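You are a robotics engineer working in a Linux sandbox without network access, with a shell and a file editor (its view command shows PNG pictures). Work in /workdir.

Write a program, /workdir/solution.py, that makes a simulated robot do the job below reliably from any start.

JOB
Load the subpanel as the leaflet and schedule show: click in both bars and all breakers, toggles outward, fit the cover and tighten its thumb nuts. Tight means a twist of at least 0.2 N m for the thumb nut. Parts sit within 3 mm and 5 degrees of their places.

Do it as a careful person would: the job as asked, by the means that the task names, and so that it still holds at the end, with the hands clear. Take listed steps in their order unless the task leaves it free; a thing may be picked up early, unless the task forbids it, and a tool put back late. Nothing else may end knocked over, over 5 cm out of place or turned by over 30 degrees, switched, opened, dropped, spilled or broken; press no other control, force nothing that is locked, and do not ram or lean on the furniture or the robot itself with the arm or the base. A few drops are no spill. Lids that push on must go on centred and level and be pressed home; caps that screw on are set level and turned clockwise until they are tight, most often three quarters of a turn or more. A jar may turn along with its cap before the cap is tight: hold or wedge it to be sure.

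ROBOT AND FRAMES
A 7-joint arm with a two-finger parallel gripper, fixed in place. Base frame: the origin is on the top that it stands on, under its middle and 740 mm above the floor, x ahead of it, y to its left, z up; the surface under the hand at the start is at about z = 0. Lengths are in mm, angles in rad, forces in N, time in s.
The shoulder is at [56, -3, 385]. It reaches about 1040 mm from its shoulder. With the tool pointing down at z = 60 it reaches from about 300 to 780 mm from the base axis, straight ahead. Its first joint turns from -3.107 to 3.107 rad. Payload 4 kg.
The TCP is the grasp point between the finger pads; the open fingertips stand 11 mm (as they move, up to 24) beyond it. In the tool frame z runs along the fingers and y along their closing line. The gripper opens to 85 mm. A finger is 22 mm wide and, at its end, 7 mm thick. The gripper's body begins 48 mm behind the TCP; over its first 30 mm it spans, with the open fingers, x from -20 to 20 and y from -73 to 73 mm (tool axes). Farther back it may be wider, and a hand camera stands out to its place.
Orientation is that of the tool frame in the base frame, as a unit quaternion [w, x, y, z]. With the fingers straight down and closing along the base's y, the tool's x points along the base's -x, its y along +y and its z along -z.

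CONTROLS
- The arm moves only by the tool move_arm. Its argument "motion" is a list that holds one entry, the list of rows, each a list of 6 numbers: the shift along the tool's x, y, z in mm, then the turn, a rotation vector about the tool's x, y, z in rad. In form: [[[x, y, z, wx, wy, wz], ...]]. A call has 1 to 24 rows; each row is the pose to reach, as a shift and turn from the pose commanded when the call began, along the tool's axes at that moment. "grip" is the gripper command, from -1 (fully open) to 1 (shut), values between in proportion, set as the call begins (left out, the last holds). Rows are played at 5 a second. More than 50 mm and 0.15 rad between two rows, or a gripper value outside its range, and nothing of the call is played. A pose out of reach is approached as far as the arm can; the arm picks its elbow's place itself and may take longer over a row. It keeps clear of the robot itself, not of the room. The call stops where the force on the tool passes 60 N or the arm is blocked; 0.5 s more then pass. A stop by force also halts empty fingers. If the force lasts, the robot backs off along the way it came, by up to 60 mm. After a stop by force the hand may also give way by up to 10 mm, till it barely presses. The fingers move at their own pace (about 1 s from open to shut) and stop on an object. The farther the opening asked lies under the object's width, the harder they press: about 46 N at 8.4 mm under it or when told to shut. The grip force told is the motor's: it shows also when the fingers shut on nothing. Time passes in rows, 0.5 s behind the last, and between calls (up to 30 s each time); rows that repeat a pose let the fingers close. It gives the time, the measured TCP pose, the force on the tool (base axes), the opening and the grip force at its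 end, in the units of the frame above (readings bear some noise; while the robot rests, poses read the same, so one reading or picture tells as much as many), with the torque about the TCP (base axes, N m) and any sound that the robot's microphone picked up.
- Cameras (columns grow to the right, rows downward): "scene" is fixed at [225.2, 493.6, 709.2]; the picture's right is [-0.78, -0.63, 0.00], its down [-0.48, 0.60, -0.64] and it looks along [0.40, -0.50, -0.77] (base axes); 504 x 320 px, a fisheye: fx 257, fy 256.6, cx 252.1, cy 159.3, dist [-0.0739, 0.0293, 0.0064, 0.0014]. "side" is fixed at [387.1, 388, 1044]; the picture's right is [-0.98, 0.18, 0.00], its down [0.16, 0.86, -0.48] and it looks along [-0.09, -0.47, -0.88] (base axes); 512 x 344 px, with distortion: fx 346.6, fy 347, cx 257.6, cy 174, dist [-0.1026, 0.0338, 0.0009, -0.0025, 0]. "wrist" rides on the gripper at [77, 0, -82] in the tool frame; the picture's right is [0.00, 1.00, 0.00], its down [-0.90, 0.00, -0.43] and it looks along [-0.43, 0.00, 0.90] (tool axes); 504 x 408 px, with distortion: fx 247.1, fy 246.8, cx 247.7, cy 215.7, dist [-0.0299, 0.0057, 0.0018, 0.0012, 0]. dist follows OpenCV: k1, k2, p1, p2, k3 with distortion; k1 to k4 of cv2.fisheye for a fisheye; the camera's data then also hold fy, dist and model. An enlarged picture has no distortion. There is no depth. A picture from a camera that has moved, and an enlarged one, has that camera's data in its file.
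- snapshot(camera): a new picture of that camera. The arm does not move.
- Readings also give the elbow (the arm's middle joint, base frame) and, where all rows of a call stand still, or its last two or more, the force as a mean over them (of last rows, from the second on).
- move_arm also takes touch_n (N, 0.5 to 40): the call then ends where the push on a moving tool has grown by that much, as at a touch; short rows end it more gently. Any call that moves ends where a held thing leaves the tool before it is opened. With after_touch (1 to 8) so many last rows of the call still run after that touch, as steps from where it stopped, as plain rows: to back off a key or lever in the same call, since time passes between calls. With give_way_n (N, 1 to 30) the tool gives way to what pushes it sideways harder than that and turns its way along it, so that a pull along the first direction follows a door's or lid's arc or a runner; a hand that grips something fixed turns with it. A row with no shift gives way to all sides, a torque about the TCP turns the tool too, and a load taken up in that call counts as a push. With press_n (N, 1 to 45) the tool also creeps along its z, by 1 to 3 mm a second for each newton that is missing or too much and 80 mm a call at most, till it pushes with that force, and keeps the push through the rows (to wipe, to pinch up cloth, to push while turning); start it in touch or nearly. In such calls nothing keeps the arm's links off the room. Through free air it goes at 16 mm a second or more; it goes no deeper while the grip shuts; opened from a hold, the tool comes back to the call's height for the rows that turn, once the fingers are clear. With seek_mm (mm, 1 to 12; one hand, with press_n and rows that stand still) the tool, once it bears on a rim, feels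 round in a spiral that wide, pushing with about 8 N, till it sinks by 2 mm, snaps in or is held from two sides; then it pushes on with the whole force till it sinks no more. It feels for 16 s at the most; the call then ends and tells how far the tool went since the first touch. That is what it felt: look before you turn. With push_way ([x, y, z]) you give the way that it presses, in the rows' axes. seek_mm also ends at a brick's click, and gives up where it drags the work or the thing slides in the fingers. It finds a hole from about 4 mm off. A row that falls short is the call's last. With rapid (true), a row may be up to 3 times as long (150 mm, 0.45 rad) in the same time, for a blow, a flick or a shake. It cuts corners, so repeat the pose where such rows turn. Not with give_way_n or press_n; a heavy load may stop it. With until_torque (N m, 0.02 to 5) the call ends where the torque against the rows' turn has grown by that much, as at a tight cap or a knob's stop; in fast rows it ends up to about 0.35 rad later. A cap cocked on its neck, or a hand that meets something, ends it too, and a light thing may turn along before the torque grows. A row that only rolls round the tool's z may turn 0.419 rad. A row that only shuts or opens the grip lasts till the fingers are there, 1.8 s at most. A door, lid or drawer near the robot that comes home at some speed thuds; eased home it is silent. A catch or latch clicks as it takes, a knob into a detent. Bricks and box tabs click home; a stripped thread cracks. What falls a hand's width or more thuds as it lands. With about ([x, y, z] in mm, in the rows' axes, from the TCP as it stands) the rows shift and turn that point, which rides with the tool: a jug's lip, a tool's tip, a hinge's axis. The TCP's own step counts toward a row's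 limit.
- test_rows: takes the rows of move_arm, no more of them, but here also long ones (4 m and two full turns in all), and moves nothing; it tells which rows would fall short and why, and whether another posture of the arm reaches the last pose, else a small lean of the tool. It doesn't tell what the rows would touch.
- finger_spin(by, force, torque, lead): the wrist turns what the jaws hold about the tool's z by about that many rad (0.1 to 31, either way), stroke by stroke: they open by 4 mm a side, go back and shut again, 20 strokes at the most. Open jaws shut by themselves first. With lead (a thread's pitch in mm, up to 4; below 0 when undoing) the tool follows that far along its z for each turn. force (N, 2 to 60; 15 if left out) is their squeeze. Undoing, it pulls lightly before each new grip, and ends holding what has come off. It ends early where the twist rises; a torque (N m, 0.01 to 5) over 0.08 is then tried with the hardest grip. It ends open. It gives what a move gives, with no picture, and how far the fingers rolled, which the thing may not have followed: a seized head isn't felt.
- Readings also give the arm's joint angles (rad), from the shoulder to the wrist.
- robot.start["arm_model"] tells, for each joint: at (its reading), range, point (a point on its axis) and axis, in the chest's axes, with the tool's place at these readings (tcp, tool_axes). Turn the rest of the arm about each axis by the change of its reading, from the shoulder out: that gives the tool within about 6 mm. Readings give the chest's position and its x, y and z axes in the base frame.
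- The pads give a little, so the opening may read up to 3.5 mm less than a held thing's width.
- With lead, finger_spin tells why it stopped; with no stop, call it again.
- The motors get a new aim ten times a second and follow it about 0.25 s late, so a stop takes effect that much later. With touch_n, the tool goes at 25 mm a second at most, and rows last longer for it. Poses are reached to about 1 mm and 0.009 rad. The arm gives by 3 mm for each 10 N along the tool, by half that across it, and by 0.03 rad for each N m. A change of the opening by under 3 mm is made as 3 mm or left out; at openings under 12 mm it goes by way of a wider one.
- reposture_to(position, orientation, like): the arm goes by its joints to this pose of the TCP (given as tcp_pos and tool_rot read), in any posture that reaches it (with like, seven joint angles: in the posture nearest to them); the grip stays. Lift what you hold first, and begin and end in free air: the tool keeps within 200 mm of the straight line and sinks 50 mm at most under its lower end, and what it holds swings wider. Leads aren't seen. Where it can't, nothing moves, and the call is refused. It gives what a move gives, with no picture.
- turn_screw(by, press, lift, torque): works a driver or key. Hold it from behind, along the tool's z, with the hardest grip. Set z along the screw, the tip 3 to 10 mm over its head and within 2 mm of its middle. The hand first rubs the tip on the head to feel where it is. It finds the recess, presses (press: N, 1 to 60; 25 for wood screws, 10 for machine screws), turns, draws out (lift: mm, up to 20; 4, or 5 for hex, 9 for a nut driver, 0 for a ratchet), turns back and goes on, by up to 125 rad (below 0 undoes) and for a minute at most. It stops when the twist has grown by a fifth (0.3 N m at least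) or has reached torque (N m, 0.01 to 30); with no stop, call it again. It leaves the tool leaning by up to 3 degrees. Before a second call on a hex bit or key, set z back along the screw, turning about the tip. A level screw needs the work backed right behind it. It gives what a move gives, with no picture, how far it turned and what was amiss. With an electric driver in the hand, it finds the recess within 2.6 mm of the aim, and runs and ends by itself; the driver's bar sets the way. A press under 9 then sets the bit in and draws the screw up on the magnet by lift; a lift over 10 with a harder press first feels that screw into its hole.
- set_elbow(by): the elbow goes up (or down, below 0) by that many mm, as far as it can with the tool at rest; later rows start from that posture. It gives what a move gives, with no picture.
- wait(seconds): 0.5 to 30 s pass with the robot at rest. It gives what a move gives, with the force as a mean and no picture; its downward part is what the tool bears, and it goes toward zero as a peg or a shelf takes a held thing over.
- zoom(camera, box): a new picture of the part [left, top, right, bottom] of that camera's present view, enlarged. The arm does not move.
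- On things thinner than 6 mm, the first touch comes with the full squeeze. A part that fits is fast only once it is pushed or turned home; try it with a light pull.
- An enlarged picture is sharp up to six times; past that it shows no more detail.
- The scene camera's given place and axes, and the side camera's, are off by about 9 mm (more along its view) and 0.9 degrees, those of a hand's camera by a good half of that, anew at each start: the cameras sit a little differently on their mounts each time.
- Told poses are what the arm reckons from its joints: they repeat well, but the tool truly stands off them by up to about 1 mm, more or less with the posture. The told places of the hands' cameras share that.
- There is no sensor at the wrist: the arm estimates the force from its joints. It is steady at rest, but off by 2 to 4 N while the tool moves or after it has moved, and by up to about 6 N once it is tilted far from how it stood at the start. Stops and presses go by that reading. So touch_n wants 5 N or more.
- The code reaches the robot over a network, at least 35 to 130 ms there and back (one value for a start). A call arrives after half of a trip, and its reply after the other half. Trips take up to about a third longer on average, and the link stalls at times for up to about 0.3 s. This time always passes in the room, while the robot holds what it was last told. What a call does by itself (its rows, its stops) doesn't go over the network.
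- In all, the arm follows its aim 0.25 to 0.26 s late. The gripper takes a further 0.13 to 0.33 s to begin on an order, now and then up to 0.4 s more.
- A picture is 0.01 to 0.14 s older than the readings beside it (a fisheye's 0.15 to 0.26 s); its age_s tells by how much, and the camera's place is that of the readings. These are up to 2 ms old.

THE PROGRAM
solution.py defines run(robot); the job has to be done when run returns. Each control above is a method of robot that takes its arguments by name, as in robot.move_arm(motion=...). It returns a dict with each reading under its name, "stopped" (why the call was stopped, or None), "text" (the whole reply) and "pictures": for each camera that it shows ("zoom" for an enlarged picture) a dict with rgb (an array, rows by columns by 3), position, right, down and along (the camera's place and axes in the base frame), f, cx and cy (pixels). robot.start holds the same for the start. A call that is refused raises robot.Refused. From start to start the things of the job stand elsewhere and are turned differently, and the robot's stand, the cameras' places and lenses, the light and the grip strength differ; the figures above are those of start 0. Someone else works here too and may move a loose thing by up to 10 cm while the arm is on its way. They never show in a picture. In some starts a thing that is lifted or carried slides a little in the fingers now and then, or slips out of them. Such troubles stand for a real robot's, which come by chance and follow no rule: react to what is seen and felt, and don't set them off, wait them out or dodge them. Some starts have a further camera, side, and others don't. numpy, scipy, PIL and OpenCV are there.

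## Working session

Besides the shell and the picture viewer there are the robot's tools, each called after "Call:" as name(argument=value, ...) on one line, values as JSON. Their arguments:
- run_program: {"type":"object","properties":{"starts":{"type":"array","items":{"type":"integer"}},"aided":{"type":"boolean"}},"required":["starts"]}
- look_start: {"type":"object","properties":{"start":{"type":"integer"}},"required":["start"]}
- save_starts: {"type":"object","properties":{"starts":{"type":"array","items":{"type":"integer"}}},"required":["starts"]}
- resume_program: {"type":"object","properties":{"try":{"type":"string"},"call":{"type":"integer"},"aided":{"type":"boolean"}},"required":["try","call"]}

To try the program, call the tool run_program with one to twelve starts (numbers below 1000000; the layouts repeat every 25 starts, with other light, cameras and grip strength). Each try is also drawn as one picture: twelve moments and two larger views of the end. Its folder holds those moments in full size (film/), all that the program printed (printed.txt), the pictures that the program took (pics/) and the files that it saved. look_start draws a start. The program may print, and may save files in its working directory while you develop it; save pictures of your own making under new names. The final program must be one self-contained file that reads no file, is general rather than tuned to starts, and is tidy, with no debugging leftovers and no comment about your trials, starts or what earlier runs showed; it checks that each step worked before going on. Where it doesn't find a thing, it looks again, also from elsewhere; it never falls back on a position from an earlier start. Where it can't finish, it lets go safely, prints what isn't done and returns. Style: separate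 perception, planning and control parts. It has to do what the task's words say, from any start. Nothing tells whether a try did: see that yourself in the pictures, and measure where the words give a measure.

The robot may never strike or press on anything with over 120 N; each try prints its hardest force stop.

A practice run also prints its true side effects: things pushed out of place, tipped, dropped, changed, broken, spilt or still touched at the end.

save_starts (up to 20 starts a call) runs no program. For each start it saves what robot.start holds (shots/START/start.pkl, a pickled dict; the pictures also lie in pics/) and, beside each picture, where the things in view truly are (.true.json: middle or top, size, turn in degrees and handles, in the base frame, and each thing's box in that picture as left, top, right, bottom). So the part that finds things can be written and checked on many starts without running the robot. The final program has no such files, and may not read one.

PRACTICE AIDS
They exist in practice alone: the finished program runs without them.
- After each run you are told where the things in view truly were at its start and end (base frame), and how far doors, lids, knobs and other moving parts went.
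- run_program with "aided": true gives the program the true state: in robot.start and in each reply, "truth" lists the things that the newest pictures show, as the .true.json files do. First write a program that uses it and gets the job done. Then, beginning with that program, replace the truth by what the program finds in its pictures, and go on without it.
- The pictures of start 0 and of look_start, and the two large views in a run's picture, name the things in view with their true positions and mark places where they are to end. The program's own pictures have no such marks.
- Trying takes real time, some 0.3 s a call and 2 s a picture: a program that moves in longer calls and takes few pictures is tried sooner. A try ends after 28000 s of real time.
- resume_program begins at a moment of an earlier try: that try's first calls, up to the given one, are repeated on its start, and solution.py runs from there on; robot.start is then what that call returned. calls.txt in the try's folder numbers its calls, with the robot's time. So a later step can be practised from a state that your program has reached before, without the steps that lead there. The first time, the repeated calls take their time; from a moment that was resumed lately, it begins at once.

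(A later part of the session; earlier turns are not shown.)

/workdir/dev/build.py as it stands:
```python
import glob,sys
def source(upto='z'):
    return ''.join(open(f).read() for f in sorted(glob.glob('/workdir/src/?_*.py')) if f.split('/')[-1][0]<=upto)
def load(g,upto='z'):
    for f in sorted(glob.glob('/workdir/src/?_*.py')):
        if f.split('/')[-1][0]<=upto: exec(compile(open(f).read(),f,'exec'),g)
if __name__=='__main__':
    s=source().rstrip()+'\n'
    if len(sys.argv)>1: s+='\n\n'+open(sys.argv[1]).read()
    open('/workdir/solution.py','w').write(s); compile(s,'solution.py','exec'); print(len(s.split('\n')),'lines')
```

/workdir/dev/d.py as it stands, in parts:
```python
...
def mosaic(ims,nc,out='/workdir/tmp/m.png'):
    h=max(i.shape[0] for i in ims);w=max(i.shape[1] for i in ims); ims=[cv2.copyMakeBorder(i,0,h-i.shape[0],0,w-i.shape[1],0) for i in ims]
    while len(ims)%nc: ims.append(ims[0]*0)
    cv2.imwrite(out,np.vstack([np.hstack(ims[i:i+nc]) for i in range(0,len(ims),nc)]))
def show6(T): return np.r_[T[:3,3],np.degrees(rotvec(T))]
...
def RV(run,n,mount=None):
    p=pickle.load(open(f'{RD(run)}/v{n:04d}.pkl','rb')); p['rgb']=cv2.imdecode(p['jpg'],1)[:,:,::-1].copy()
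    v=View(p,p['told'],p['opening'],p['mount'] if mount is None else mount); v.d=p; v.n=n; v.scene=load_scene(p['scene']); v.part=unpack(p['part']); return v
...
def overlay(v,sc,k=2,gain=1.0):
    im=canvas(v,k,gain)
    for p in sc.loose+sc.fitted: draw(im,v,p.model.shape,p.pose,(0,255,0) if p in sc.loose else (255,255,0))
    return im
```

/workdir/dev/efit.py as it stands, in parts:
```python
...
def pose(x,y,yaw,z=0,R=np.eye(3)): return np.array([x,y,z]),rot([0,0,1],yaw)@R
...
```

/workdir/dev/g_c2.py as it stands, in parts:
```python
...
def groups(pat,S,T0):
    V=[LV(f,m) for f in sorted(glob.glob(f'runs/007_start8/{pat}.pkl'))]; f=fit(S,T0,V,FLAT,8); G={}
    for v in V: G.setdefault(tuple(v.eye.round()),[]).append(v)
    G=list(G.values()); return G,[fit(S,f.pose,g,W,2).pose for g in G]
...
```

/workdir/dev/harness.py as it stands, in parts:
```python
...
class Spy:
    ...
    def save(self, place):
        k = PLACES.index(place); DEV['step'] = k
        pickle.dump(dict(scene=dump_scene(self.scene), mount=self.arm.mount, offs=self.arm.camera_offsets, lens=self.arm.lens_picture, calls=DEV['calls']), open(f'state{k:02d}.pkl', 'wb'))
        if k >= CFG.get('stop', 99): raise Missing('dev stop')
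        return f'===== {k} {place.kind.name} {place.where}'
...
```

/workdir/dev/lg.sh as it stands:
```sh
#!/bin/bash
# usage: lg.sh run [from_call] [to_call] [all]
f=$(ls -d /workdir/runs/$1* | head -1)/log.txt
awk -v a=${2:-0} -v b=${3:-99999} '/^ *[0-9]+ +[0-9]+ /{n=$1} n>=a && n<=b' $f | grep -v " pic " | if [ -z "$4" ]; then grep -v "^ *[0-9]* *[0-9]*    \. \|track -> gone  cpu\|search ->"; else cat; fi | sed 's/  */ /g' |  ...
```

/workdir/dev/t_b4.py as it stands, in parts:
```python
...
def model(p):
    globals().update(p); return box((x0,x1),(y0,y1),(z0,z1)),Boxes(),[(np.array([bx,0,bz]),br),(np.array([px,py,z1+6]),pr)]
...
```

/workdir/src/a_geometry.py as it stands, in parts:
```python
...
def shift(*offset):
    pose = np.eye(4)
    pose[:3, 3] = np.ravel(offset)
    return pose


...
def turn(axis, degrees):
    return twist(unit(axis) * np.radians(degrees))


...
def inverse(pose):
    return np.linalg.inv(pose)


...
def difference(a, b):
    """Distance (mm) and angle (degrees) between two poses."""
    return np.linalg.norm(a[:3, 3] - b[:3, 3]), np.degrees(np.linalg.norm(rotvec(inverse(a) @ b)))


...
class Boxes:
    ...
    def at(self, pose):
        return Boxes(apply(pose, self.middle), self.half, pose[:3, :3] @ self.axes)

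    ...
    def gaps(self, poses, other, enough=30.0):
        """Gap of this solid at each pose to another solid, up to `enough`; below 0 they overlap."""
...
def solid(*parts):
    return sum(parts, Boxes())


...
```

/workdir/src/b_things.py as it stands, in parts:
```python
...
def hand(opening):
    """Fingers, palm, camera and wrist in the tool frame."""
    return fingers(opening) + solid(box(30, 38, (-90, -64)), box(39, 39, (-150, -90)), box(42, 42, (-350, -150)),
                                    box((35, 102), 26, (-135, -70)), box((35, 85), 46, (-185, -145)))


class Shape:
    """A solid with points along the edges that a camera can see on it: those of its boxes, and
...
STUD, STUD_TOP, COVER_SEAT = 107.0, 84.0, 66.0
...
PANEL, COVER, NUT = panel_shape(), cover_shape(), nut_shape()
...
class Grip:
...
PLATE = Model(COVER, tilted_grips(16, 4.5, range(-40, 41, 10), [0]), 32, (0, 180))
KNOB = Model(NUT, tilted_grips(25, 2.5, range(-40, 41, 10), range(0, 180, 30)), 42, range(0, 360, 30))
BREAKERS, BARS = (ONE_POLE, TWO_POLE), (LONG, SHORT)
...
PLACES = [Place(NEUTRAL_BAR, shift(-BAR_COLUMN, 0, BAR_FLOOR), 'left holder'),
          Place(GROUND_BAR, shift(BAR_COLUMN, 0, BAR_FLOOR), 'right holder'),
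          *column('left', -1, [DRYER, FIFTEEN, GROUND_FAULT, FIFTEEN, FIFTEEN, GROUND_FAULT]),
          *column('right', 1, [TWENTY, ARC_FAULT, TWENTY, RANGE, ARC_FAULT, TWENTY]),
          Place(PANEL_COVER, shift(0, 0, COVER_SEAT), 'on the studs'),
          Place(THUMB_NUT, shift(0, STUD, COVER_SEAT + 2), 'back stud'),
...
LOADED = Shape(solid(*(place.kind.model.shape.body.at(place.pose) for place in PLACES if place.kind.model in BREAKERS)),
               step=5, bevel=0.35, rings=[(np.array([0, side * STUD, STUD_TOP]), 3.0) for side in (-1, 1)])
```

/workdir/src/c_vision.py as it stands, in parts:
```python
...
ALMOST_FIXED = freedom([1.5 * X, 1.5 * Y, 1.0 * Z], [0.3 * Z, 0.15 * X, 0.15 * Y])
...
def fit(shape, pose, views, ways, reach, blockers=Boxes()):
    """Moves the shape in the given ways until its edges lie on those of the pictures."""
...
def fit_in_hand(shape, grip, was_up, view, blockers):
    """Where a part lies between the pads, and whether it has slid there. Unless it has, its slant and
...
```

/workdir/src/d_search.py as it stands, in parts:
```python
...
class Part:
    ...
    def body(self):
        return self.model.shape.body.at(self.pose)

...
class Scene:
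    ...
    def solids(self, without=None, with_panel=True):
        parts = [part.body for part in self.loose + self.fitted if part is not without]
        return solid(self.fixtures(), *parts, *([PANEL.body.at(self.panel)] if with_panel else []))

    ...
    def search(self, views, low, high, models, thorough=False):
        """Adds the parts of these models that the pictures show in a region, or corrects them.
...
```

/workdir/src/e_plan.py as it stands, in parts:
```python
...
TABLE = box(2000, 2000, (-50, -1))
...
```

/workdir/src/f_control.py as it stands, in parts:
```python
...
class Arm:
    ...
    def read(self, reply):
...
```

```bash
cd /workdir && grep -h "fit take" runs/035_*/log.txt runs/031_*/log.txt| sed 's/.*s=\([0-9.]*\) seen.*/\1/' | sort -n | awk '{a[int($1*20)]++} END{for(i=0;i<20;i++) if(a[i]) printf "%.2f:%d ", i/20, a[i]; print ""}'; grep "fit take s=0.[0-4]" runs/035_*/log.txt | cut -c1-140; cat src/e_plan.py
```

```text
0.05:3 0.10:1 0.15:3 0.35:1 0.40:1 0.45:10 0.50:26 0.55:39 0.60:100 0.65:164 0.70:121 0.75:87 0.80:82 0.85:63 0.90:27 0.95:2 
runs/035_start101/log.txt: 761   1409    fit take s=0.49 seen=0.87 [-0.   1.2  0.8  0.  -0.  -0. ]
runs/035_start102/log.txt:1049   1846    fit take s=0.48 seen=0.89 [ 0.3  0.8  1.3  0.   0.1 -0. ]
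runs/035_start203/log.txt: 482    889    fit take s=0.37 seen=0.40 [ 2.6 -1.   5.5 -0.  -0.6  0. ]
runs/035_start203/log.txt: 734   1324    fit take s=0.48 seen=0.87 [-0.9 -0.6  0.7 -0.   0.  -0. ]
runs/035_start204/log.txt: 798   1424    fit take s=0.46 seen=0.87 [-0.3  1.1  0.7  0.  -0.  -0. ]
runs/035_start204/log.txt: 905   1678    fit take s=0.44 seen=0.89 [-0.5  0.2  1.1 -0.   0.1 -0. ]
runs/035_start209/log.txt: 199    414    fit take s=0.19 seen=0.53 [ 3.5  0.2  1.5 -0.   1.8 -0. ]
runs/035_start210/log.txt: 270    519    fit take s=0.08 seen=0.56 [ 3.7  0.3  4.1 -0.  -3.1 -0. ]
runs/035_start210/log.txt: 773   1370    fit take s=0.48 seen=0.87 [ 1.4  1.1  0.5  0.  -0.  -0. ]
runs/035_start211/log.txt: 740   1326    fit take s=0.47 seen=0.87 [0.5 1.2 0.6 0.  0.  0. ]
runs/035_start221/log.txt: 127    309    fit take s=0.49 seen=0.98 [-1.3  0.4  2.1  0.   0.   0.1]
runs/035_start221/log.txt: 160    360    fit take s=0.11 seen=0.87 [ 0.1  0.   4.2 -0.8 -0.  -0. ]
runs/035_start221/log.txt: 486    957    fit take s=0.49 seen=0.41 [-0.8 -0.5 -0.4 -0.   0.3 -0. ]
# ======================================================================================
# Planning: the arm's reach and its routes
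# ======================================================================================

SHOULDER = np.array([60.0, 0.0, 384.8])
UPPER_ARM, FOREARM, WRIST = 420.8, 314.3, 309.5
NEAREST, FARTHEST = 251.0, 720.0        # the wrist's centre from the shoulder
LEAST_LEAN = 0.17                       # of the upper arm, in rad: more upright, the elbow wanders off
DOWN = turn(Y, 180) @ turn(Z, 180)      # fingers down, camera ahead
TABLE = box(2000, 2000, (-50, -1))


class Setback(Exception):
    """A step can't be done, or didn't work, as things stand."""


class Missing(Setback):
    """A part is nowhere to be seen."""


class Posture:
    """How the arm stands, with its elbow up, for each of many poses of the tool."""

    def __init__(self, tools):
        tools = np.reshape(tools, (-1, 4, 4))
        self.wrist = tools[:, :3, 3] - WRIST * tools[:, :3, 2]
        arm = self.wrist - SHOULDER
        self.span = np.linalg.norm(arm, axis=1)
        self.swing = np.arctan2(arm[:, 1], arm[:, 0])
        bend = np.arccos(np.clip((self.span ** 2 - UPPER_ARM ** 2 - FOREARM ** 2) / (2 * UPPER_ARM * FOREARM), -1, 1))
        self.lean = (np.arccos(arm[:, 2] / self.span)
                     - np.arctan2(FOREARM * np.sin(bend), UPPER_ARM + FOREARM * np.cos(bend)))
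        forearm = Rotation.from_euler('ZY', np.column_stack([self.swing, self.lean + bend])).as_matrix()
        self.elbow = self.wrist - FOREARM * forearm[:, :, 2]
        m = forearm.transpose(0, 2, 1) @ tools[:, :3, :3] * [-1, -1, 1]
        self.flex = np.arccos(np.clip(m[:, 2, 2], -1, 1))
        self.tuck = m[:, 0, 2]      # how far the hand bends inward; bent outward, the wrist is apt to flip over
        self.roll = -np.arctan2(m[:, 1, 0] - m[:, 0, 1], m[:, 0, 0] + m[:, 1, 1])
        self.wring = -np.arctan2(m[:, 1, 2], self.tuck) * np.minimum(1, self.flex / 0.4)

    @property
    def room(self):
        """How far the arm is from the nearest of its limits, in steps of 3 mm or 0.02 rad."""
        angles = [self.lean - LEAST_LEAN, 2.6 - abs(self.swing), 1.9 - self.flex, self.tuck + 0.1 * self.flex ** 2,
                  2.8 - abs(self.roll), 2.8 - abs(self.roll - self.wring)]
        return np.minimum(np.min(angles, axis=0) / 0.02, np.minimum(self.span - NEAREST, FARTHEST - self.span) / 3)

    def strain(self, reserve=0.0):
        """Grows toward the joints' ends; infinite where less room is left than the reserve."""
        excess = np.maximum([abs(self.roll - self.wring) - 1.5, abs(self.wring) - 0.6, NEAREST + 15 - self.span,
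                             self.span - FARTHEST + 40, 0.35 - self.lean, 0.2 - self.tuck], 0)
        return np.where(self.room > reserve, [0.33, 0.5, 2e-3, 3e-4, 10, 10] @ excess ** 2, np.inf)

    def forearm_gap(self, obstacles):
        points = np.linspace(self.wrist, self.elbow, 5).reshape(-1, 3)
        tall = obstacles[obstacles.middle[:, 2] + np.linalg.norm(obstacles.half, axis=1) > 150]
        return tall.distance(points).min(0, initial=1e3).reshape(5, -1).min(0) - 50


def within_reach(tools):
    """The tool's poses, each moved outward or inward just as far as the arm needs."""
    arm = tools[:, :3, 3] - WRIST * tools[:, :3, 2] - SHOULDER
    out = np.linalg.norm(arm[:, :2], axis=1)
    least, most = (np.sqrt(np.maximum(span ** 2 - arm[:, 2] ** 2, 0)) for span in (NEAREST, FARTHEST))
    drop = arm[:, 2] - UPPER_ARM * np.cos(LEAST_LEAN)
    least = np.maximum(least, UPPER_ARM * np.sin(LEAST_LEAN) + np.sqrt(np.maximum(FOREARM ** 2 - drop ** 2, 0)))
    tools = tools.copy()
    tools[:, :2, 3] += unit(arm[:, :2]) * (np.clip(out, np.maximum(least, 150), most) - out)[:, None]
    return tools


def coordinates(tool):
    """A pose as swing, distance and height of the wrist, tilt against the upright, and roll."""
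    wrist = tool[:3, 3] - WRIST * tool[:3, 2] - SHOULDER
    swing = np.arctan2(wrist[1], wrist[0])
    local = twist(-swing * Z) @ tool
    tilt = unit(np.cross(-Z, local[:3, 2])) * np.arccos(np.clip(-local[2, 2], -1, 1))
    roll = np.radians(bearing((twist(-tilt) @ local)[:3, 0]))
    return np.r_[swing, apply(twist(-swing * Z), tool[:3, 3] - SHOULDER), tilt[:2], roll]


def sweep(start, end, count):
    """Poses from one set of coordinates to another, both included."""
    steps = np.linspace(start, end, count)
    swing = Rotation.from_rotvec(np.outer(steps[:, 0], Z))
    tilt = Rotation.from_rotvec(np.pad(steps[:, 4:6], ((0, 0), (0, 1))))
    tools = np.tile(SAME, (count, 1, 1))
    tools[:, :3, :3] = (swing * tilt * Rotation.from_rotvec(np.outer(steps[:, 6], Z))).as_matrix() @ DOWN[:3, :3]
    tools[:, :3, 3] = swing.apply(steps[:, 1:4]) + SHOULDER
    return tools


def travel(start, end):
    """About how far the hand goes between coordinates, with turns counted as ways too."""
    change = (end - start) * [450, 1, 1, 1, 330, 330, 200]
    return np.linalg.norm(change, axis=-1)


def plan_route(start, goal, body, obstacles):
    """Poses that take the hand, whose solid is `body`, clear of everything; and its gap at each."""
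    for narrows in (10, 90):
        if route := find_route(start, goal, body, obstacles + TABLE, narrows):
            return route
    raise Setback('there is no clear route')


def find_route(start, goal, body, obstacles, narrows):
    """A route that has as little room as its ends only within `narrows` mm of them, if there is one."""
    ends = np.array([start, goal])
    end_gaps, start_room = np.minimum(body.gaps(ends, obstacles), 20) - 1.5, Posture(start).room[0]
    arm_gap = min(Posture(start).forearm_gap(obstacles)[0] - 3, 10)

    def leg(a, b):
        wanted = sweep(a, b, int(travel(a, b) / 9) + 2)
        tools = within_reach(wanted)
        offsets = np.linalg.norm(tools[:, None, :3, 3] - ends[:, :3, 3], axis=2)
        tools[offsets.min(1) < 1] = wanted[offsets.min(1) < 1]
        posture, gaps = Posture(tools), body.gaps(tools, obstacles, 40)
        needed = np.minimum((end_gaps + 0.2 * np.maximum(offsets - narrows, 0)).min(1), 20)
        reached = (posture.room > np.minimum(start_room - 3 + offsets[:, 0] / 40, -1.5)) | (offsets[:, 0] < 25)
        return (tools, gaps) if (reached & (gaps >= needed) & (posture.forearm_gap(obstacles) > arm_gap)).all() else None

    nodes = [coordinates(start), coordinates(goal)]
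    for tool in (start, goal):
        offsets = [height * Z for height in (30, 70, 120, 190, 280)] + [-80 * tool[:3, 2], -160 * tool[:3, 2]]
        offsets += [110 * heading(angle) + height * Z for angle in range(0, 360, 60) for height in (20, 90)]
        stops = [coordinates(via) for via in within_reach(np.array([shift(offset) @ tool for offset in offsets]))]
        nodes += stops + [stop * [1, 1, 1, 1, 0, 0, 1] for stop in stops[1:5]] + [stops[4] * [1, 1, 1, 1, 0, 0, 0]]
    nodes = np.array(nodes)
    lengths = travel(nodes[:, None], nodes[None]) + 25
    stuck = [k for k in range(2, len(nodes)) if leg(nodes[k], nodes[k]) is None]
    lengths[stuck], lengths[:, stuck] = np.inf, np.inf
    legs = {}
    for _ in range(400):
        costs, before = dijkstra(lengths, indices=1, return_predecessors=True)
        if np.isinf(costs[0]):
            break
        node, route = 0, []
        while node != 1:
            pair = node, before[node]
            if pair not in legs:
                legs[pair] = leg(nodes[node], nodes[before[node]])
            if legs[pair] is None:
                lengths[pair] = lengths[pair[::-1]] = np.inf
                break
            route.append(legs[pair])
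            node = before[node]
        else:
            return route
    return None


def camera_poses(target, toward_eye, distance):
    """Poses of the tool that show the target from that side, in the picture's part beyond the fingers."""
    ahead = frame(target + distance * toward_eye, X, -toward_eye)
    return np.array([ahead @ turn(Z, roll) @ turn(X, -8) @ inverse(CAMERA_ON_TOOL) for roll in range(0, 360, 20)])


def lookouts(targets, sides, distance, start, opening, obstacles, blockers=Boxes(), roll=None):
    """Poses of the tool for a picture of these points, best first; `sides` are (way to the eye, drawback)."""
    middle, options = targets.mean(0), []
    for toward_eye, drawback in sides:
        tools = camera_poses(middle, toward_eye, distance)
        posture = Posture(tools)
        cost = drawback + posture.strain() + 4 * blockers.hide(targets, middle + distance * toward_eye).mean()
        cost += (travel(coordinates(start), np.array([coordinates(tool) for tool in tools])) / 800 if roll is None
                 else 3 * abs(posture.roll - roll))
        cost[np.minimum(hand(opening).gaps(tools, obstacles + TABLE), posture.forearm_gap(obstacles)) < 25] = np.inf
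        options.append((cost.min(), tools[cost.argmin()]))
    return [tool for cost, tool in sorted(options, key=lambda option: option[0]) if np.isfinite(cost)]


def overlook(swing, distance=480):
    """A pose high over everything, from which the camera sees the worktop on that side."""
    return shift(SHOULDER * X + distance * heading(swing) + 400 * Z) @ turn(Z, swing) @ turn(Y, -12) @ DOWN


def slanted(degrees, toward):
    return np.cos(np.radians(degrees)) * Z + np.sin(np.radians(degrees)) * unit(toward)


def facing(normal):
    """Sides from which to look at a face."""
    return [(slanted(slant, heading(bearing(normal) + aside)), abs(slant - 50) / 40 + abs(aside) / 40)
            for slant in (30, 40, 50, 60) for aside in (-40, -20, 0, 20, 40)] if abs(normal[2]) < 0.5 else FROM_ABOVE


FROM_ABOVE = [(Z, 0.0)] + [(slanted(slant, heading(angle)), slant / 40) for slant in (18, 36) for angle in range(0, 360, 45)]


# ======================================================================================
# Planning: grips, and setting a part down on the way to turn it over
# ======================================================================================

APPROACH = 35.0     # the hand comes to a grip, and leaves it, along the fingers over this distance


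def by_size(grips, in_panel=False):
    """Each width and opening that occurs among some grips, and which of them have it."""
    sizes = np.array([(int(grip.width), grip.opening(in_panel)) for grip in grips])
    return [(*size, (sizes == size).all(1)) for size in np.unique(sizes, axis=0).tolist()]


def grip_costs(poses, grips, obstacles, in_panel=False, leeway=0.0, hover=20.0):
    """How awkward each grip is on the part at each pose; infinite where it can't be taken.
    A grip that is already taken gets some leeway, since it is never quite as planned."""
    poses = np.reshape(poses, (-1, 4, 4))
    if not len(poses):
        return np.zeros((0, len(grips)))
    tools = poses[:, None] @ np.array([grip.pose for grip in grips])
    backed = tools @ shift(-APPROACH * Z)
    room = np.minimum(Posture(backed).room, Posture(shift(hover * Z) @ tools).room)
    costs = np.where(room > -0.5 - leeway / 1.5, Posture(tools).strain(1 - leeway), np.inf).reshape(len(poses), -1)
    costs += np.array([grip.drawback for grip in grips]) + (5 if in_panel else 1.2) * (1 + tools[..., 2, 2])
    costs[tools[..., 2, 2] > (-0.7 if in_panel else 0.05) + 0.02 * leeway] = np.inf
    obstacles = obstacles + TABLE
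    for width, opening, mine in by_size(grips, in_panel):
        for body, where in ((fingers(width), tools), (hand(opening), tools), (hand(opening), backed)):
            chosen = np.isfinite(costs) & mine
            if chosen.any():
                gaps = body.gaps(where[chosen], obstacles, 12)
                costs[chosen] += np.where(gaps > (1 if in_panel else 2) - leeway, (12 - gaps) / 30, np.inf)
    chosen = np.isfinite(costs)
    if chosen.any():
        costs[chosen] += np.where(Posture(tools[chosen]).forearm_gap(obstacles) > 15, 0, np.inf)
    return costs


def makeshift(grip, pose):
    """A grip as it is, less deep, or turned a little, and clear of the table: ways out of a tight spot."""
    turns = [(X, 0)] + [(axis, side * angle) for axis, angles in ((X, (7, 14)), (Y, (5, 10)), (Z, (6, 12, 18, 24)))
                        for angle in angles for side in (-1, 1)]
    for (axis, angle), back in itertools.product(turns, (0, 5)):
        tool = grip.pose @ about((fingertip(grip.width) - 7) * Z, turn(axis, angle)) @ shift(-back * Z)
        skew = abs(angle) * (axis is not Y)
        variant = Grip(tool, grip.width, grip.drawback + skew / 15 + back / 10, False, 2 + skew / 2)
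        rise = 1.5 - (fingers(variant.opening()) + fingers(int(grip.width))).at(pose @ tool).corners()[:, 2].min()
        if rise < 5.5:
            yield replace(variant, pose=shift(max(rise, 0) * pose[2, :3]) @ tool)


def take_hold(grips, body):
    """Tells for each grip whether the open fingers pass a solid, and both pads then find it."""
    tools, sound = np.array([grip.pose for grip in grips]), np.zeros(len(grips), bool)
    for width, opening, mine in by_size(grips):
        pad = box(9, (width / 2 - 6, width / 2), (fingertip(width) - 30, fingertip(width) - 4))
        sound[mine] = ((fingers(opening).gaps(tools[mine], body) > 1) & (pad.gaps(tools[mine], body) < -1.5)
                       & (pad.at(turn(Z, 180)).gaps(tools[mine], body) < -1.5))
    return sound


def free_spots(scene, part, count=5):
    """Roomy spots on the table, within easy reach and not far out of the part's way."""
    grid = np.array([(x, y, 0) for x in range(-520, 521, 20) for y in range(-280, 341, 20)])
    spots = apply(scene.panel, grid)
    room = scene.solids(without=part).distance(spots + 10 * Z).min(0)
    out = np.linalg.norm(spots[:, :2] - SHOULDER[:2], axis=1)
    detour = sum(np.linalg.norm(spots - point, axis=1) for point in (part.middle, scene.panel[:3, 3]))
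    cost = detour / 400 + np.maximum(abs(out - 450) - 60, 0) / 50 + np.maximum(130 - room, 0) / 30
    cost[(room < 62) | (abs(np.arctan2(spots[:, 1], spots[:, 0] - SHOULDER[0])) > 2.1)] = np.inf
    chosen = []
    while len(chosen) < count and np.isfinite(cost.min()):
        chosen.append((spots[cost.argmin()], cost.min()))
        cost[np.linalg.norm(spots - chosen[-1][0], axis=1) < 90] = np.inf
    return chosen


class Transfer:
    """The cheapest chain of grips and stops on the table that takes a part to its place, or,
    with no place, just out of the way."""
    STOP = 2.0

    def __init__(self, scene, part, place):
        self.model, self.obstacles = part.model, scene.solids(without=part)
        self.goals = [scene.panel @ place.pose @ turn(Z, yaw) for yaw in part.model.yaws] if place else []
        stops = [(shift(spot) @ turn(Z, yaw) @ rest, cost / 3) for spot, cost in free_spots(scene, part)
                 for rest in part.model.rests(part.model.parked) for yaw in range(0, 360, 30)]
        stops = [(pose, cost) for pose, cost in stops if part.model.shape.body.gaps(pose, self.obstacles)[0] > 10]
        self.poses = np.array(self.goals + [pose for pose, _ in stops])
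        self.costs = self.costs_at_targets(self.model.grips)
        toll = np.array([0.0] * len(self.goals) + [self.STOP + cost for _, cost in stops])
        self.remaining = np.where(toll > 0, np.inf, 0) if place else toll
        for _ in range(4):
            self.once_held = (self.costs + self.remaining[:, None]).min(0)
            if place:
                self.remaining = np.where(toll > 0, toll + (self.costs + self.once_held).min(1), 0)

    def costs_at_targets(self, grips, leeway=0.0):
        unfit = [0 if grip.firm else np.inf for grip in grips]
        return np.vstack([grip_costs(self.goals, grips, self.obstacles, True, leeway, self.model.hover) + unfit,
                          grip_costs(self.poses[len(self.goals):], grips, self.obstacles, False, leeway)])

    def grips(self, part):
        """The grips that can be taken on the part as it lies, best first."""
        grips = list(self.model.grips)
        costs = grip_costs(part.pose, grips, self.obstacles)[0] + (np.inf if part.lodged else self.once_held)
        if np.isfinite(costs).sum() < 3:
            by_stop = (self.costs + self.remaining[:, None])[len(self.goals):].min(0, initial=np.inf)
            others, later = zip(*[(variant, cost + 2) for grip, cost in zip(grips, by_stop)
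                                  for variant in makeshift(grip, part.pose)])
            later = np.where(take_hold(others, self.model.shape.body), later, np.inf)
            grips, costs = grips + list(others), np.r_[costs, grip_costs(part.pose, others, self.obstacles)[0] + later]
        return [grips[k] for k in np.argsort(costs) if np.isfinite(costs[k])]

    def targets(self, held):
        """Where to take the part, which is held like this, best first, and whether that is its place."""
        costs = self.costs_at_targets([held], leeway=1.5)[:, 0] + self.remaining
        return [(self.poses[k], k < len(self.goals)) for k in np.argsort(costs) if np.isfinite(costs[k])]


def longest_stroke(nut, grip, obstacles):
    """The yaw of the grip on the nut from which it can be turned farthest clockwise, and how far."""
    yaws = np.arange(360, -360, -10)
    tools = np.array([nut @ turn(Z, yaw) @ grip.pose for yaw in yaws])
    posture, best, run = Posture(tools), (0, 0), 0
    free = (posture.room > 0) & (hand(grip.opening()).gaps(tools, obstacles) > 1.5) & (posture.forearm_gap(obstacles) > 15)
    for k in range(1, len(yaws)):
        run = run + 10 if free[k - 1] and free[k] else 0
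        best = max(best, (run, yaws[k] + run))
    return best[::-1]


def plan_strokes(nut, obstacles):
    """The grip at which each stroke on a nut begins, and the stroke's length in degrees. That is a little
    short of a multiple of the nut's flats, so that the next stroke finds them square to the jaws."""
    grips = tilted_grips(25, 6, range(0, 41, 5), [0], lead=19)
    options = [(grip, *longest_stroke(nut, grip, obstacles)) for grip in grips]
    grip, yaw, length = max(options, key=lambda option: min(option[2], 270) / (1 + 2 * option[0].drawback))
    if length < 40:
        raise Setback('there is no room to turn the nut')
    return Grip(turn(Z, yaw) @ grip.pose, grip.width), min((length + 5) // 45, 6) * 45 - 5


def stroke(nut, grip, start, end):
    """The poses that turn a nut from one clockwise angle to another and follow its thread."""
    angles = np.linspace(start, end, int(abs(end - start) / 8) + 2)
    return [nut @ shift(-angle / 360 * Z) @ turn(Z, -angle) @ grip.pose for angle in angles[1:]]
```

```bash
cd /workdir && W=260 dev/lg.sh 035_start208 465 470 all | cut -c1-200;  W=260 dev/lg.sh 035_start208 489 494 all | cut -c1-200; cat > /tmp/v.py <<'E'
import sys; sys.path.insert(0,'/workdir/dev')
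from d import *
ims=[]
for run,n in (('035_start208',467),('035_start208',491)):
    v=RV(run,n); ims+=[overlay(v,v.scene,1.2)]
    print(v.tool, np.degrees(np.arccos(-v.tool[2,2])))
    H=hand(54); 
    for k in range(len(H)): print(k, H[k:k+1].gaps(v.tool@shift(10*Z), v.scene.solids()+TABLE).round(1),end=' ')
    print()
mosaic(ims,2)
E
python /tmp/v.py
```

```text
 465 887 . 20 p [281. 572.5 29.1] F [-2.6 2.3 3.2] Tz -0.01 op 54.0 q [ 1.9 1.7 0.5 0.8 0.7 1.3 -2.3] el 332
 466 888 . set_elbow by=300 p [281.1 572.3 29.1] F [-2. 1.4 3. ] Tz 0.03 op 54.0 q [ 1.9 1.7 0.5 0.8 0.7 1.4 -2.3] el 334 OOR row 1
 467 888 fit take s=0.71 seen=0.51 [ 0.3 -0.1 1.2 0.1 -0.1 0. ]
 468 889 . 1 p [280. 572. 29.5] F [-0.8 1.4 4.5] Tz -0.05 op 54.0 q [ 1.9 1.7 0.5 0.8 0.7 1.4 -2.3] el 331
 469 891 . 7 touch_n=12 p [291.5 573.4 27.8] F [-2. 3.9 3.2] Tz -0.21 op 54.0 q [ 1.8 1.7 0.5 0.8 0.7 1.3 -2.3] el 337 stopped in row 5: touch
 470 892 . 3 p [258.5 578.4 37.6] F [-0.6 4.1 2. ] Tz -0.41 op 54.0 q [ 1.9 1.7 0.5 0.8 0.7 1.4 -2.3] el 339
 470 892 SETBACK the fingers met something
 470 892 PRINT 20 A breaker, right column, place 1: the fingers met something; trying again
 470 892 recover 
 470 892 inspect <20 A brea [486 586 12] +y s=0.60 g=1.2 mis=0.16/1.51>
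 489 927 . 12 p [250.1 454.6 29.1] F [-0.7 3.5 4.9] Tz -0.03 op 54.0 q [ 1.9 1.6 0.5 0.9 0.5 1.5 -2.4] el 349
 490 928 . set_elbow by=300 p [249.9 454.5 29.3] F [-1.5 2.2 4.4] Tz -0.04 op 54.0 q [ 1.7 1.6 0.1 0.9 0.8 1.6 -2.6] el 363 OOR row 1
 491 928 fit take s=0.70 seen=0.51 [-0.1 -0.1 -0.3 0.1 0.6 -0. ]
 492 929 . 1 p [250.2 453.6 29.6] F [-2. 3.5 4.5] Tz -0.1 op 54.0 q [ 1.7 1.6 0.1 0.9 0.8 1.6 -2.6] el 365
 493 931 . 8 touch_n=12 p [256.3 450.9 28.5] F [-0.8 3.2 7.6] Tz -0.12 op 54.0 q [ 1.7 1.6 0.1 0.9 0.8 1.6 -2.6] el 371 stopped in row 5: touch
 494 932 . 3 p [227.2 465.7 35.6] F [-0.7 2.2 2.2] Tz 0.06 op 54.0 q [ 1.8 1.6 0.1 0.8 0.8 1.7 -2.6] el 357
 494 932 SETBACK the fingers met something
 494 932 PRINT 20 A breaker, right column, place 1: the fingers met something; trying again
 494 932 recover 
 494 932 inspect <20 A brea [311 419 12] +y s=0.72 g=0.4 mis=0.06/1.36>
[[  0.26  -0.16   0.95 281.03]
 [ -0.04  -0.99  -0.15 572.55]
 [  0.96  -0.    -0.26  29.13]
 [  0.     0.     0.     1.  ]] 74.67895790001778
0 [11.5] 1 [15.5] 2 [18.4] 3 [18.] 4 [13.9] 5 [21.7] 6 [30.] 7 [11.6] 8 [15.6] 9 [18.5] 10 [18.1] 11 [13.9] 12 [21.9] 13 [30.] 14 [15.4] 15 [13.6] 16 [26.6] 17 [30.] 18 [30.] 
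[[  0.23  -0.5    0.84 249.68]
 [ -0.13  -0.87  -0.48 454.44]
 [  0.96   0.    -0.26  29.24]
 [  0.     0.     0.     1.  ]] 74.69618180577781
0 [11.7] 1 [15.7] 2 [18.6] 3 [18.2] 4 [14.] 5 [21.9] 6 [18.2] 7 [11.7] 8 [15.6] 9 [18.5] 10 [18.1] 11 [14.] 12 [21.9] 13 [30.] 14 [15.5] 15 [13.7] 16 [26.7] 17 [30.] 18 [30.] 
```

View /workdir/tmp/m.png

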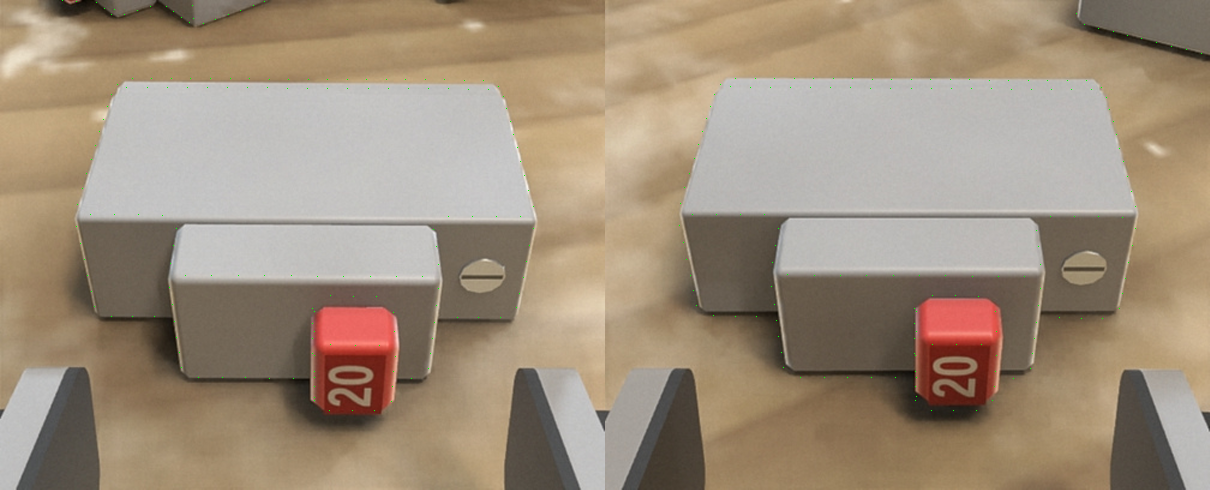

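```bash
cd /workdir && cat > dev/slips.py <<'E'
import sys,glob,re,numpy as np
for b in sys.argv[1:]:
  for d in sorted(glob.glob(f'/workdir/runs/{b}_*')):
    L=open(d+'/log.txt').read().split('\n'); t0=0; panel=None; n=0
    for i,l in enumerate(L):
        m=re.search(r'measure_panel ->.*array\(\[\s*(\S+?)\s*,\s*(\S+?)\s*,',l)
        if m: panel=np.array([float(m[1]),float(m[2])])
        if 'pick_up ->' in l: t0=float(l.split()[1]); n+=1
        if re.search(r'\d pick_up <',l): tp=l; 
        if 'SETBACK it slipped' in l:
            k=next(j for j in range(i,0,-1) if ' p [' in L[j]); m=re.search(r' p \[\s*(\S+)\s+(\S+)\s+(\S+?)\s*\]',L[k]); p=np.array([float(x) for x in m.groups()])
            print(d.split('/')[-1],l.split()[0],'dt',float(l.split()[1])-t0,'rel panel',(p[:2]-panel).round(),'z',p[2],re.search(r'<(.*?) \[',tp)[1], 'pickups',n)
E
python dev/slips.py 031 035
```

```text
031_start36 226 dt 2.0 rel panel [255. 322.] z 160.7 15 A brea pickups 8
031_start36 441 dt 2.0 rel panel [192. 110.] z 161.5 15 A brea pickups 19
031_start36 475 dt 3.0 rel panel [228. 154.] z 87.7 15 A brea pickups 21
031_start36 587 dt 5.0 rel panel [226. 339.] z 99.4 20 A brea pickups 27
031_start36 665 dt 4.0 rel panel [88. 59.] z 230.2 arc fault pickups 31
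031_start36 741 dt 3.0 rel panel [ 98. 509.] z 56.3 20 A brea pickups 35
031_start36 758 dt 3.0 rel panel [ 97. 506.] z 58.0 20 A brea pickups 36
031_start36 776 dt 3.0 rel panel [110. 516.] z 57.8 20 A brea pickups 37
031_start36 879 dt 2.0 rel panel [ 27. 312.] z 93.4 arc fault pickups 42
031_start5 362 dt 2.0 rel panel [-229.  284.] z 164.7 ground fa pickups 12
031_start5 516 dt 4.0 rel panel [ 125. -287.] z 68.2 ground fa pickups 20
031_start5 666 dt 6.0 rel panel [ -9. 295.] z 129.0 20 A brea pickups 27
031_start5 701 dt 8.0 rel panel [ 76. 293.] z 119.6 20 A brea pickups 29
031_start5 872 dt 2.0 rel panel [-157.  311.] z 128.8 arc fault pickups 35
031_start5 990 dt 3.0 rel panel [ 22. 202.] z 200.3 20 A brea pickups 39
035_start102 406 dt 28.0 rel panel [-118.  343.] z 88.5 ground fa pickups 10
035_start102 506 dt 3.0 rel panel [-281.  264.] z 48.6 15 A brea pickups 15
035_start102 679 dt 38.0 rel panel [ 48. 405.] z 48.7 20 A brea pickups 23
035_start102 859 dt 3.0 rel panel [-111.  429.] z 112.8 20 A brea pickups 32
035_start205 241 dt 37.0 rel panel [-135.  384.] z 47.8 15 A brea pickups 6
035_start205 535 dt 4.0 rel panel [-200.  240.] z 79.3 arc fault pickups 21
035_start205 709 dt 13.0 rel panel [-28. 260.] z 146.4 arc fault pickups 29
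035_start209 235 dt 3.0 rel panel [ 20. 228.] z 106.9 15 A brea pickups 6
035_start209 313 dt 5.0 rel panel [ -7. 263.] z 80.6 15 A brea pickups 10
035_start209 593 dt 6.0 rel panel [-38. 254.] z 143.2 ground fa pickups 17
035_start209 760 dt 6.0 rel panel [-25. 272.] z 90.9 ground fa pickups 19
035_start209 796 dt 3.0 rel panel [-63. 180.] z 167.1 ground fa pickups 21
035_start209 968 dt 3.0 rel panel [ 68. 466.] z 93.7 range bre pickups 30
035_start213 325 dt 40.0 rel panel [ 45. 435.] z 48.1 15 A brea pickups 12
035_start213 420 dt 4.0 rel panel [142. 181.] z 137.5 ground fa pickups 17
035_start224 539 dt 4.0 rel panel [-12. 267.] z 51.3 20 A brea pickups 23
035_start224 660 dt 38.0 rel panel [-90. 276.] z 89.8 arc fault pickups 28
```

```bash
cd /workdir && cat > dev/t_inst.py <<'E'
from d import *
import re
def assembly(sc,step,bevel):
    parts = solid(*(part.body for part in sc.fitted if part.model in BREAKERS + BARS)).at(inverse(sc.panel))
    return Shape(PANEL.body + parts, step=step, bevel=bevel, drawn=PANEL.drawn + parts, rings=[(np.array([0, side * STUD, STUD_TOP]), 3.0) for side in (-1, 1)])
rows=[]
for d in sorted(glob.glob('runs/035_*')):
    L=open(d+'/log.txt').read().split('\n'); k=-1
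    for i,l in enumerate(L):
        m=re.search(r'fill ===== (\d+)',l)
        if m: k=int(m[1])
        if 'fit install' not in l: continue
        n=int(l.split()[0]); j=next(j for j in range(i,len(L)) if 'let_go' in L[j] or 'SETBACK' in L[j])
        v=RV(d[5:],n); sc=v.scene; part=v.part; held=Grip(*v.d['held'])
        sc.loose=[p for p in sc.loose if np.linalg.norm(p.middle-part.middle)>1]
        f,slid=fit_in_hand(part.model.shape,held,part.pose[2,:3],v,sc.solids()); hp=inverse(f.pose)@v.tool
        ref=LOADED if part.model in (PLATE,KNOB) else PANEL
        hiding=solid(part.model.shape.body.at(f.pose),*(e.body for e in sc.fitted if ref is PANEL or e.model not in BREAKERS))
        a=fit(ref,sc.panel,[v],ALMOST_FIXED,2.5,hiding)
        t=time.time(); A=assembly(sc,7,0.0); t=time.time()-t
        b=fit(A,sc.panel,[v],ALMOST_FIXED,2.5,solid(part.model.shape.body.at(f.pose),*(e.body for e in sc.fitted if e.model in (PLATE,KNOB))))
        res=[np.nan]*6
        if 'let_go' in L[j]:
            q=next(x for x in L[j:] if 'grip=' in x); p=np.array([float(x) for x in re.search(r' p \[\s*(\S+)\s+(\S+)\s+(\S+?)\s*\]',q).groups()])
            tgt=min((PLACES[k].pose@turn(Z,y) for y in part.model.yaws),key=lambda T:difference(sc.panel@T,f.pose)[1])
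            res=np.concatenate([(p-(r.pose@tgt@hp)[:3,3])@sc.panel[:3,:3] for r in (a,b)])
        rows.append([int(d.split('start')[1]),k,*show6(inverse(sc.panel)@a.pose)[:3],*show6(inverse(sc.panel)@b.pose)[:3],*res,a.score,b.score,t])
R=np.array(rows); np.save('tmp/inst.npy',R)
for k in range(17):
    r=R[R[:,1]==k]; print(k,'old mean',np.nanmean(r[:,8:11],0),'sd',np.nanstd(r[:,8:11],0),'new mean',np.nanmean(r[:,11:14],0),'sd',np.nanstd(r[:,11:14],0),r[:,14:].mean(0))
print(R[abs(R[:,2:4]-R[:,5:7]).max(1)>0.9][:,:14])
E
time python dev/t_inst.py
```

```text
0 old mean [0.67 0.37 0.49] sd [1.31 2.05 0.89] new mean [0.68 0.36 0.5 ] sd [1.3  2.05 0.89] [0.7  0.69 0.03]
1 old mean [-0.02  0.67  0.44] sd [1.11 1.63 0.74] new mean [0.05 0.66 0.45] sd [1.13 1.62 0.74] [0.7  0.7  0.03]
2 old mean [-0.08 -0.27 -0.71] sd [0.98 0.84 0.75] new mean [-0.08 -0.28 -0.76] sd [1.01 0.84 0.76] [0.65 0.61 0.03]
3 old mean [ 0.19 -0.41 -1.15] sd [0.35 0.57 0.52] new mean [ 0.19 -0.32 -1.12] sd [0.35 0.56 0.52] [0.68 0.63 0.03]
4 old mean [ 0.42 -0.26  0.23] sd [0.43 0.61 0.73] new mean [ 0.43 -0.26  0.22] sd [0.45 0.62 0.71] [0.72 0.63 0.04]
5 old mean [ 0.15  0.3  -0.3 ] sd [0.45 0.83 0.63] new mean [ 0.2   0.3  -0.29] sd [0.47 0.84 0.62] [0.71 0.64 0.04]
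6 old mean [ 0.08 -0.35 -0.61] sd [0.51 0.77 0.42] new mean [ 0.12 -0.44 -0.63] sd [0.5  0.8  0.44] [0.72 0.64 0.04]
7 old mean [0.05 0.4  0.25] sd [0.41 0.41 0.66] new mean [0.06 0.39 0.25] sd [0.41 0.39 0.68] [0.69 0.63 0.05]
8 old mean [0.26 0.08 0.07] sd [0.24 1.07 0.78] new mean [ 0.35  0.04 -0.08] sd [0.25 1.01 0.77] [0.67 0.58 0.05]
9 old mean [ 0.09 -0.17  0.16] sd [0.33 0.64 0.75] new mean [ 0.12 -0.06  0.09] sd [0.31 0.63 0.77] [0.65 0.54 0.05]
10 old mean [-0.04  0.2   0.55] sd [0.22 0.83 0.79] new mean [-0.    0.31  0.49] sd [0.25 0.59 0.74] [0.63 0.53 0.06]
11 old mean [-0.07  0.21  0.74] sd [0.4  0.93 0.77] new mean [ 0.13 -0.13  0.53] sd [0.38 1.28 0.79] [0.69 0.53 0.07]
12 old mean [0.13 0.83 0.34] sd [0.36 0.75 0.76] new mean [0.31 0.29 0.01] sd [0.35 0.97 0.72] [0.71 0.56 0.07]
13 old mean [-0.12  1.36  0.52] sd [0.25 1.05 0.57] new mean [-0.01  1.02  0.32] sd [0.29 1.18 0.67] [0.68 0.56 0.08]
14 old mean [ 0.2   0.28 -0.41] sd [0.44 0.49 0.53] new mean [0.43 0.66 0.19] sd [0.44 0.71 0.49] [0.6  0.52 0.08]
15 old mean [ 0.78 -0.31  6.16] sd [1.16 1.14 0.83] new mean [ 0.84 -0.6   5.93] sd [1.28 1.5  0.87] [0.59 0.6  0.08]
16 old mean [-0.09  0.71  8.07] sd [0.52 1.01 0.43] new mean [0.07 0.42 7.91] sd [0.64 0.98 0.5 ] [0.6  0.56 0.08]
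[[101.    11.     0.22   0.5    0.19   0.17  -0.4    0.12   0.17   0.92   0.72   0.37   1.99   0.73]
 [102.    14.    -0.29  -0.14   0.84  -0.34  -1.26   0.04   0.22   0.7   -0.05   0.29   1.8    0.76]
 [102.    15.    -0.08  -0.99  -0.05   0.27  -0.08   0.57   0.24  -0.78   6.09  -0.42  -1.52   5.26]
 [203.    10.     0.09  -1.84  -0.12  -0.08   0.92   0.05   0.14   2.39   0.08   0.32  -0.29  -0.12]
 [203.    13.    -0.07  -0.03  -0.45  -0.4    1.24   0.17  -0.4    1.91   1.81  -0.05   0.5    1.06]
 [203.    14.     0.4    1.15   0.59   0.4    0.    -0.26   0.63   0.74  -0.97   0.65   1.92  -0.12]
 [203.    15.     1.08   0.1   -0.5    0.76   1.62   0.49   0.36  -0.04   6.51   0.71  -1.51   5.47]
 [204.    10.     0.11   2.58  -0.01   0.03  -1.31   0.08    nan    nan    nan    nan    nan    nan]
 [204.    16.    -0.36  -0.51  -0.3   -0.21  -1.59  -0.09   0.6   -0.25   7.29   0.63   0.85   7.11]
 [205.    12.     0.11  -0.01  -0.18  -0.13   0.89   0.35   0.06   1.63   0.33   0.36   0.63  -0.29]
 [205.    14.    -0.16   0.46   0.35  -0.23  -0.56  -0.5    0.42  -0.09  -0.25   0.53   0.91   0.6 ]
 [209.    12.     0.05  -0.19  -0.06  -0.13   0.75   0.55   0.4    1.68   1.74   0.63   0.71   1.09]
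 [210.    13.     0.37  -0.24   0.11   0.04   0.67   0.63   0.2    1.5    0.24   0.51   0.52  -0.32]
 [210.    14.    -0.06   0.62   0.23  -0.44  -0.46  -0.31   0.1    0.32  -0.31   0.68   1.42   0.23]
 [210.    15.     0.21  -0.09   0.06   0.2   -1.28   0.14   1.7   -0.5    5.62   2.16   0.73   5.49]
 [211.    12.    -0.21  -0.42   0.05  -0.5    0.77   0.63  -0.03   1.2    1.71   0.27  -0.12   1.06]
 [211.    16.    -0.83   0.73  -0.45  -0.76   1.77   0.23  -0.02  -0.02   8.26   0.21  -1.09   7.54]
 [213.    10.    -0.01   2.72  -0.12  -0.07   0.75  -0.08    nan    nan    nan    nan    nan    nan]
 [213.    10.    -0.04   2.71   0.18   0.05  -0.24  -0.      nan    nan    nan    nan    nan    nan]
 [213.    15.     0.02   0.04  -0.54  -0.16   1.25   0.04   2.71  -1.29   4.78   3.45  -2.41   4.12]
 [221.    10.    -0.01   2.5   -0.22  -0.05  -0.51  -0.09    nan    nan    nan    nan    nan    nan]
 [221.    10.     0.08   2.58   0.09   0.08  -0.35   0.21  -0.17  -1.03   0.85  -0.09   1.77   0.72]
 [221.    15.     0.76  -0.52  -0.78   0.09   1.09   0.39  -0.95  -0.15   6.8    0.13  -1.68   5.54]
 [224.    12.    -0.08  -0.22  -0.11  -0.23   0.7    0.31  -0.16   1.17   0.71   0.09   0.17   0.2 ]]
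real	3m36.118s
user	4m6.226s
sys	0m1.828s
```

```bash
cd /workdir && cat > dev/t_inst.py <<'E'
from d import *
import re,os
def assembly(sc,step,bevel,tops=False):
    parts = solid(*(part.body for part in sc.fitted if part.model in BREAKERS + BARS)).at(inverse(sc.panel))
    return Shape(PANEL.body + parts, step=step, bevel=bevel, drawn=PANEL.drawn + parts, rings=[(np.array([0, side * STUD, STUD_TOP]), 3.0) for side in (-1, 1)])
if not os.path.exists('tmp/inst.pkl'):
  C=[]
  for d in sorted(glob.glob('runs/035_*')):
    L=open(d+'/log.txt').read().split('\n'); k=-1
    for i,l in enumerate(L):
        m=re.search(r'fill ===== (\d+)',l)
        if m: k=int(m[1])
        if 'fit install' not in l: continue
        n=int(l.split()[0]); j=next(j for j in range(i,len(L)) if 'let_go' in L[j] or 'SETBACK' in L[j])
        v=RV(d[5:],n); sc=v.scene; part=v.part; held=Grip(*v.d['held'])
        sc.loose=[p for p in sc.loose if np.linalg.norm(p.middle-part.middle)>1]
        f,slid=fit_in_hand(part.model.shape,held,part.pose[2,:3],v,sc.solids()); p=np.full(3,np.nan)
        if 'let_go' in L[j]:
            q=next(x for x in L[j:] if 'grip=' in x); p=np.array([float(x) for x in re.search(r' p \[\s*(\S+)\s+(\S+)\s+(\S+?)\s*\]',q).groups()])
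        C.append((d[5:],n,k,f.pose,p))
  pickle.dump(C,open('tmp/inst.pkl','wb'))
rows=[]
for run,n,k,fp,p in pickle.load(open('tmp/inst.pkl','rb')):
    if not 3<=k<=13: continue
    v=RV(run,n); sc=v.scene; part=v.part; hp=inverse(fp)@v.tool; me=part.model.shape.body.at(fp)
    hiding=solid(me,*(e.body for e in sc.fitted))
    a=fit(PANEL,sc.panel,[v],ALMOST_FIXED,2.5,hiding)
    b=fit(assembly(sc,7,0.0),sc.panel,[v],ALMOST_FIXED,2.5,me)
    c=fit(assembly(sc,7,0.35),sc.panel,[v],ALMOST_FIXED,2.5,me)
    e=fit(PANEL,b.pose,[v],ALMOST_FIXED,1.2,hiding)
    g=fit(PANEL,sc.panel,[v],ALMOST_FIXED,1.5,hiding)
    M=(a,b,c,e,g)
    rows.append([[int(run.split('start')[1]),k,*show6(inverse(sc.panel)@r.pose)[:3],*((p-(r.pose@PLACES[k].pose@hp)[:3,3])@sc.panel[:3,:3]),r.score] for r in M])
R=np.array(rows)
for i,name in enumerate('old asm asm.35 asm+panel noscan'.split()):
    r=R[:,i]; dev=np.vstack([r[r[:,1]==k,5:8]-np.nanmean(r[r[:,1]==k,5:8],0) for k in range(3,14)])
    print(name,'mean',np.nanmean(r[:,5:8],0),'sd',np.nanstd(r[:,5:8],0),'within',np.nanstd(dev,0),'move sd',r[:,2:5].std(0),r[:,8].mean())
sel=abs(R[:,:,3]).max(1)>1.1
print(np.c_[R[sel,0,:2],R[sel,:,3],R[sel,:,6]]); print(R[abs(R[:,:,2]).max(1)>1.5][:,:,2])
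E
time python dev/t_inst.py
```

```text
old mean [0.1  0.2  0.07] sd [0.4  0.94 0.86] within [0.37 0.79 0.68] move sd [0.37 0.63 0.19] 0.6833424412874688
asm mean [ 0.17  0.1  -0.02] sd [0.4  0.94 0.83] within [0.37 0.85 0.68] move sd [0.38 0.48 0.19] 0.5870554595440655
asm.35 mean [ 0.25  0.19 -0.28] sd [0.41 0.93 0.84] within [0.38 0.76 0.67] move sd [0.38 0.39 0.19] 0.5634041152318585
asm+panel mean [0.13 0.18 0.05] sd [0.4  0.91 0.85] within [0.37 0.77 0.67] move sd [0.38 0.41 0.19] 0.6828406091608588
noscan mean [0.08 0.19 0.07] sd [0.47 0.98 0.87] within [0.45 0.84 0.68] move sd [0.26 0.26 0.2 ] 0.6804933819405075
[[203.    10.    -1.84   0.92   0.41   0.8    0.16   2.39  -0.29   0.11  -0.14   0.44]
 [203.    11.     1.96   1.57   2.09   2.04   0.22   0.31   0.81   0.23   0.24   2.12]
 [203.    13.    -0.03   1.24   0.34   0.57  -0.03   1.91   0.5    1.33   1.18   1.91]
 [204.    10.     2.58  -1.31   0.09  -1.54   0.      nan    nan    nan    nan    nan]
 [209.    11.     0.39   1.1    0.6    0.52   0.39   2.04   1.31   1.85   1.86   2.04]
 [210.    11.     0.61   1.37   0.41   0.67   0.6   -0.2   -0.99   0.06  -0.3   -0.2 ]
 [213.    10.     2.72   0.75   0.17   0.61  -0.16    nan    nan    nan    nan    nan]
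 [213.    10.     2.71  -0.24   0.15  -0.22  -0.24    nan    nan    nan    nan    nan]
 [221.    10.     2.5   -0.51   0.1   -0.59  -0.55    nan    nan    nan    nan    nan]
 [221.    10.     2.58  -0.35   0.08  -0.41  -0.43  -1.03   1.77   1.37   1.82   1.84]
 [221.    11.    -2.18  -1.47  -2.15  -2.23   0.45  -0.15  -0.88  -0.15  -0.1   -2.75]]
[[-3.1  -3.1  -3.22 -3.13 -0.27]]
real	3m37.706s
user	4m7.826s
sys	0m1.947s
```

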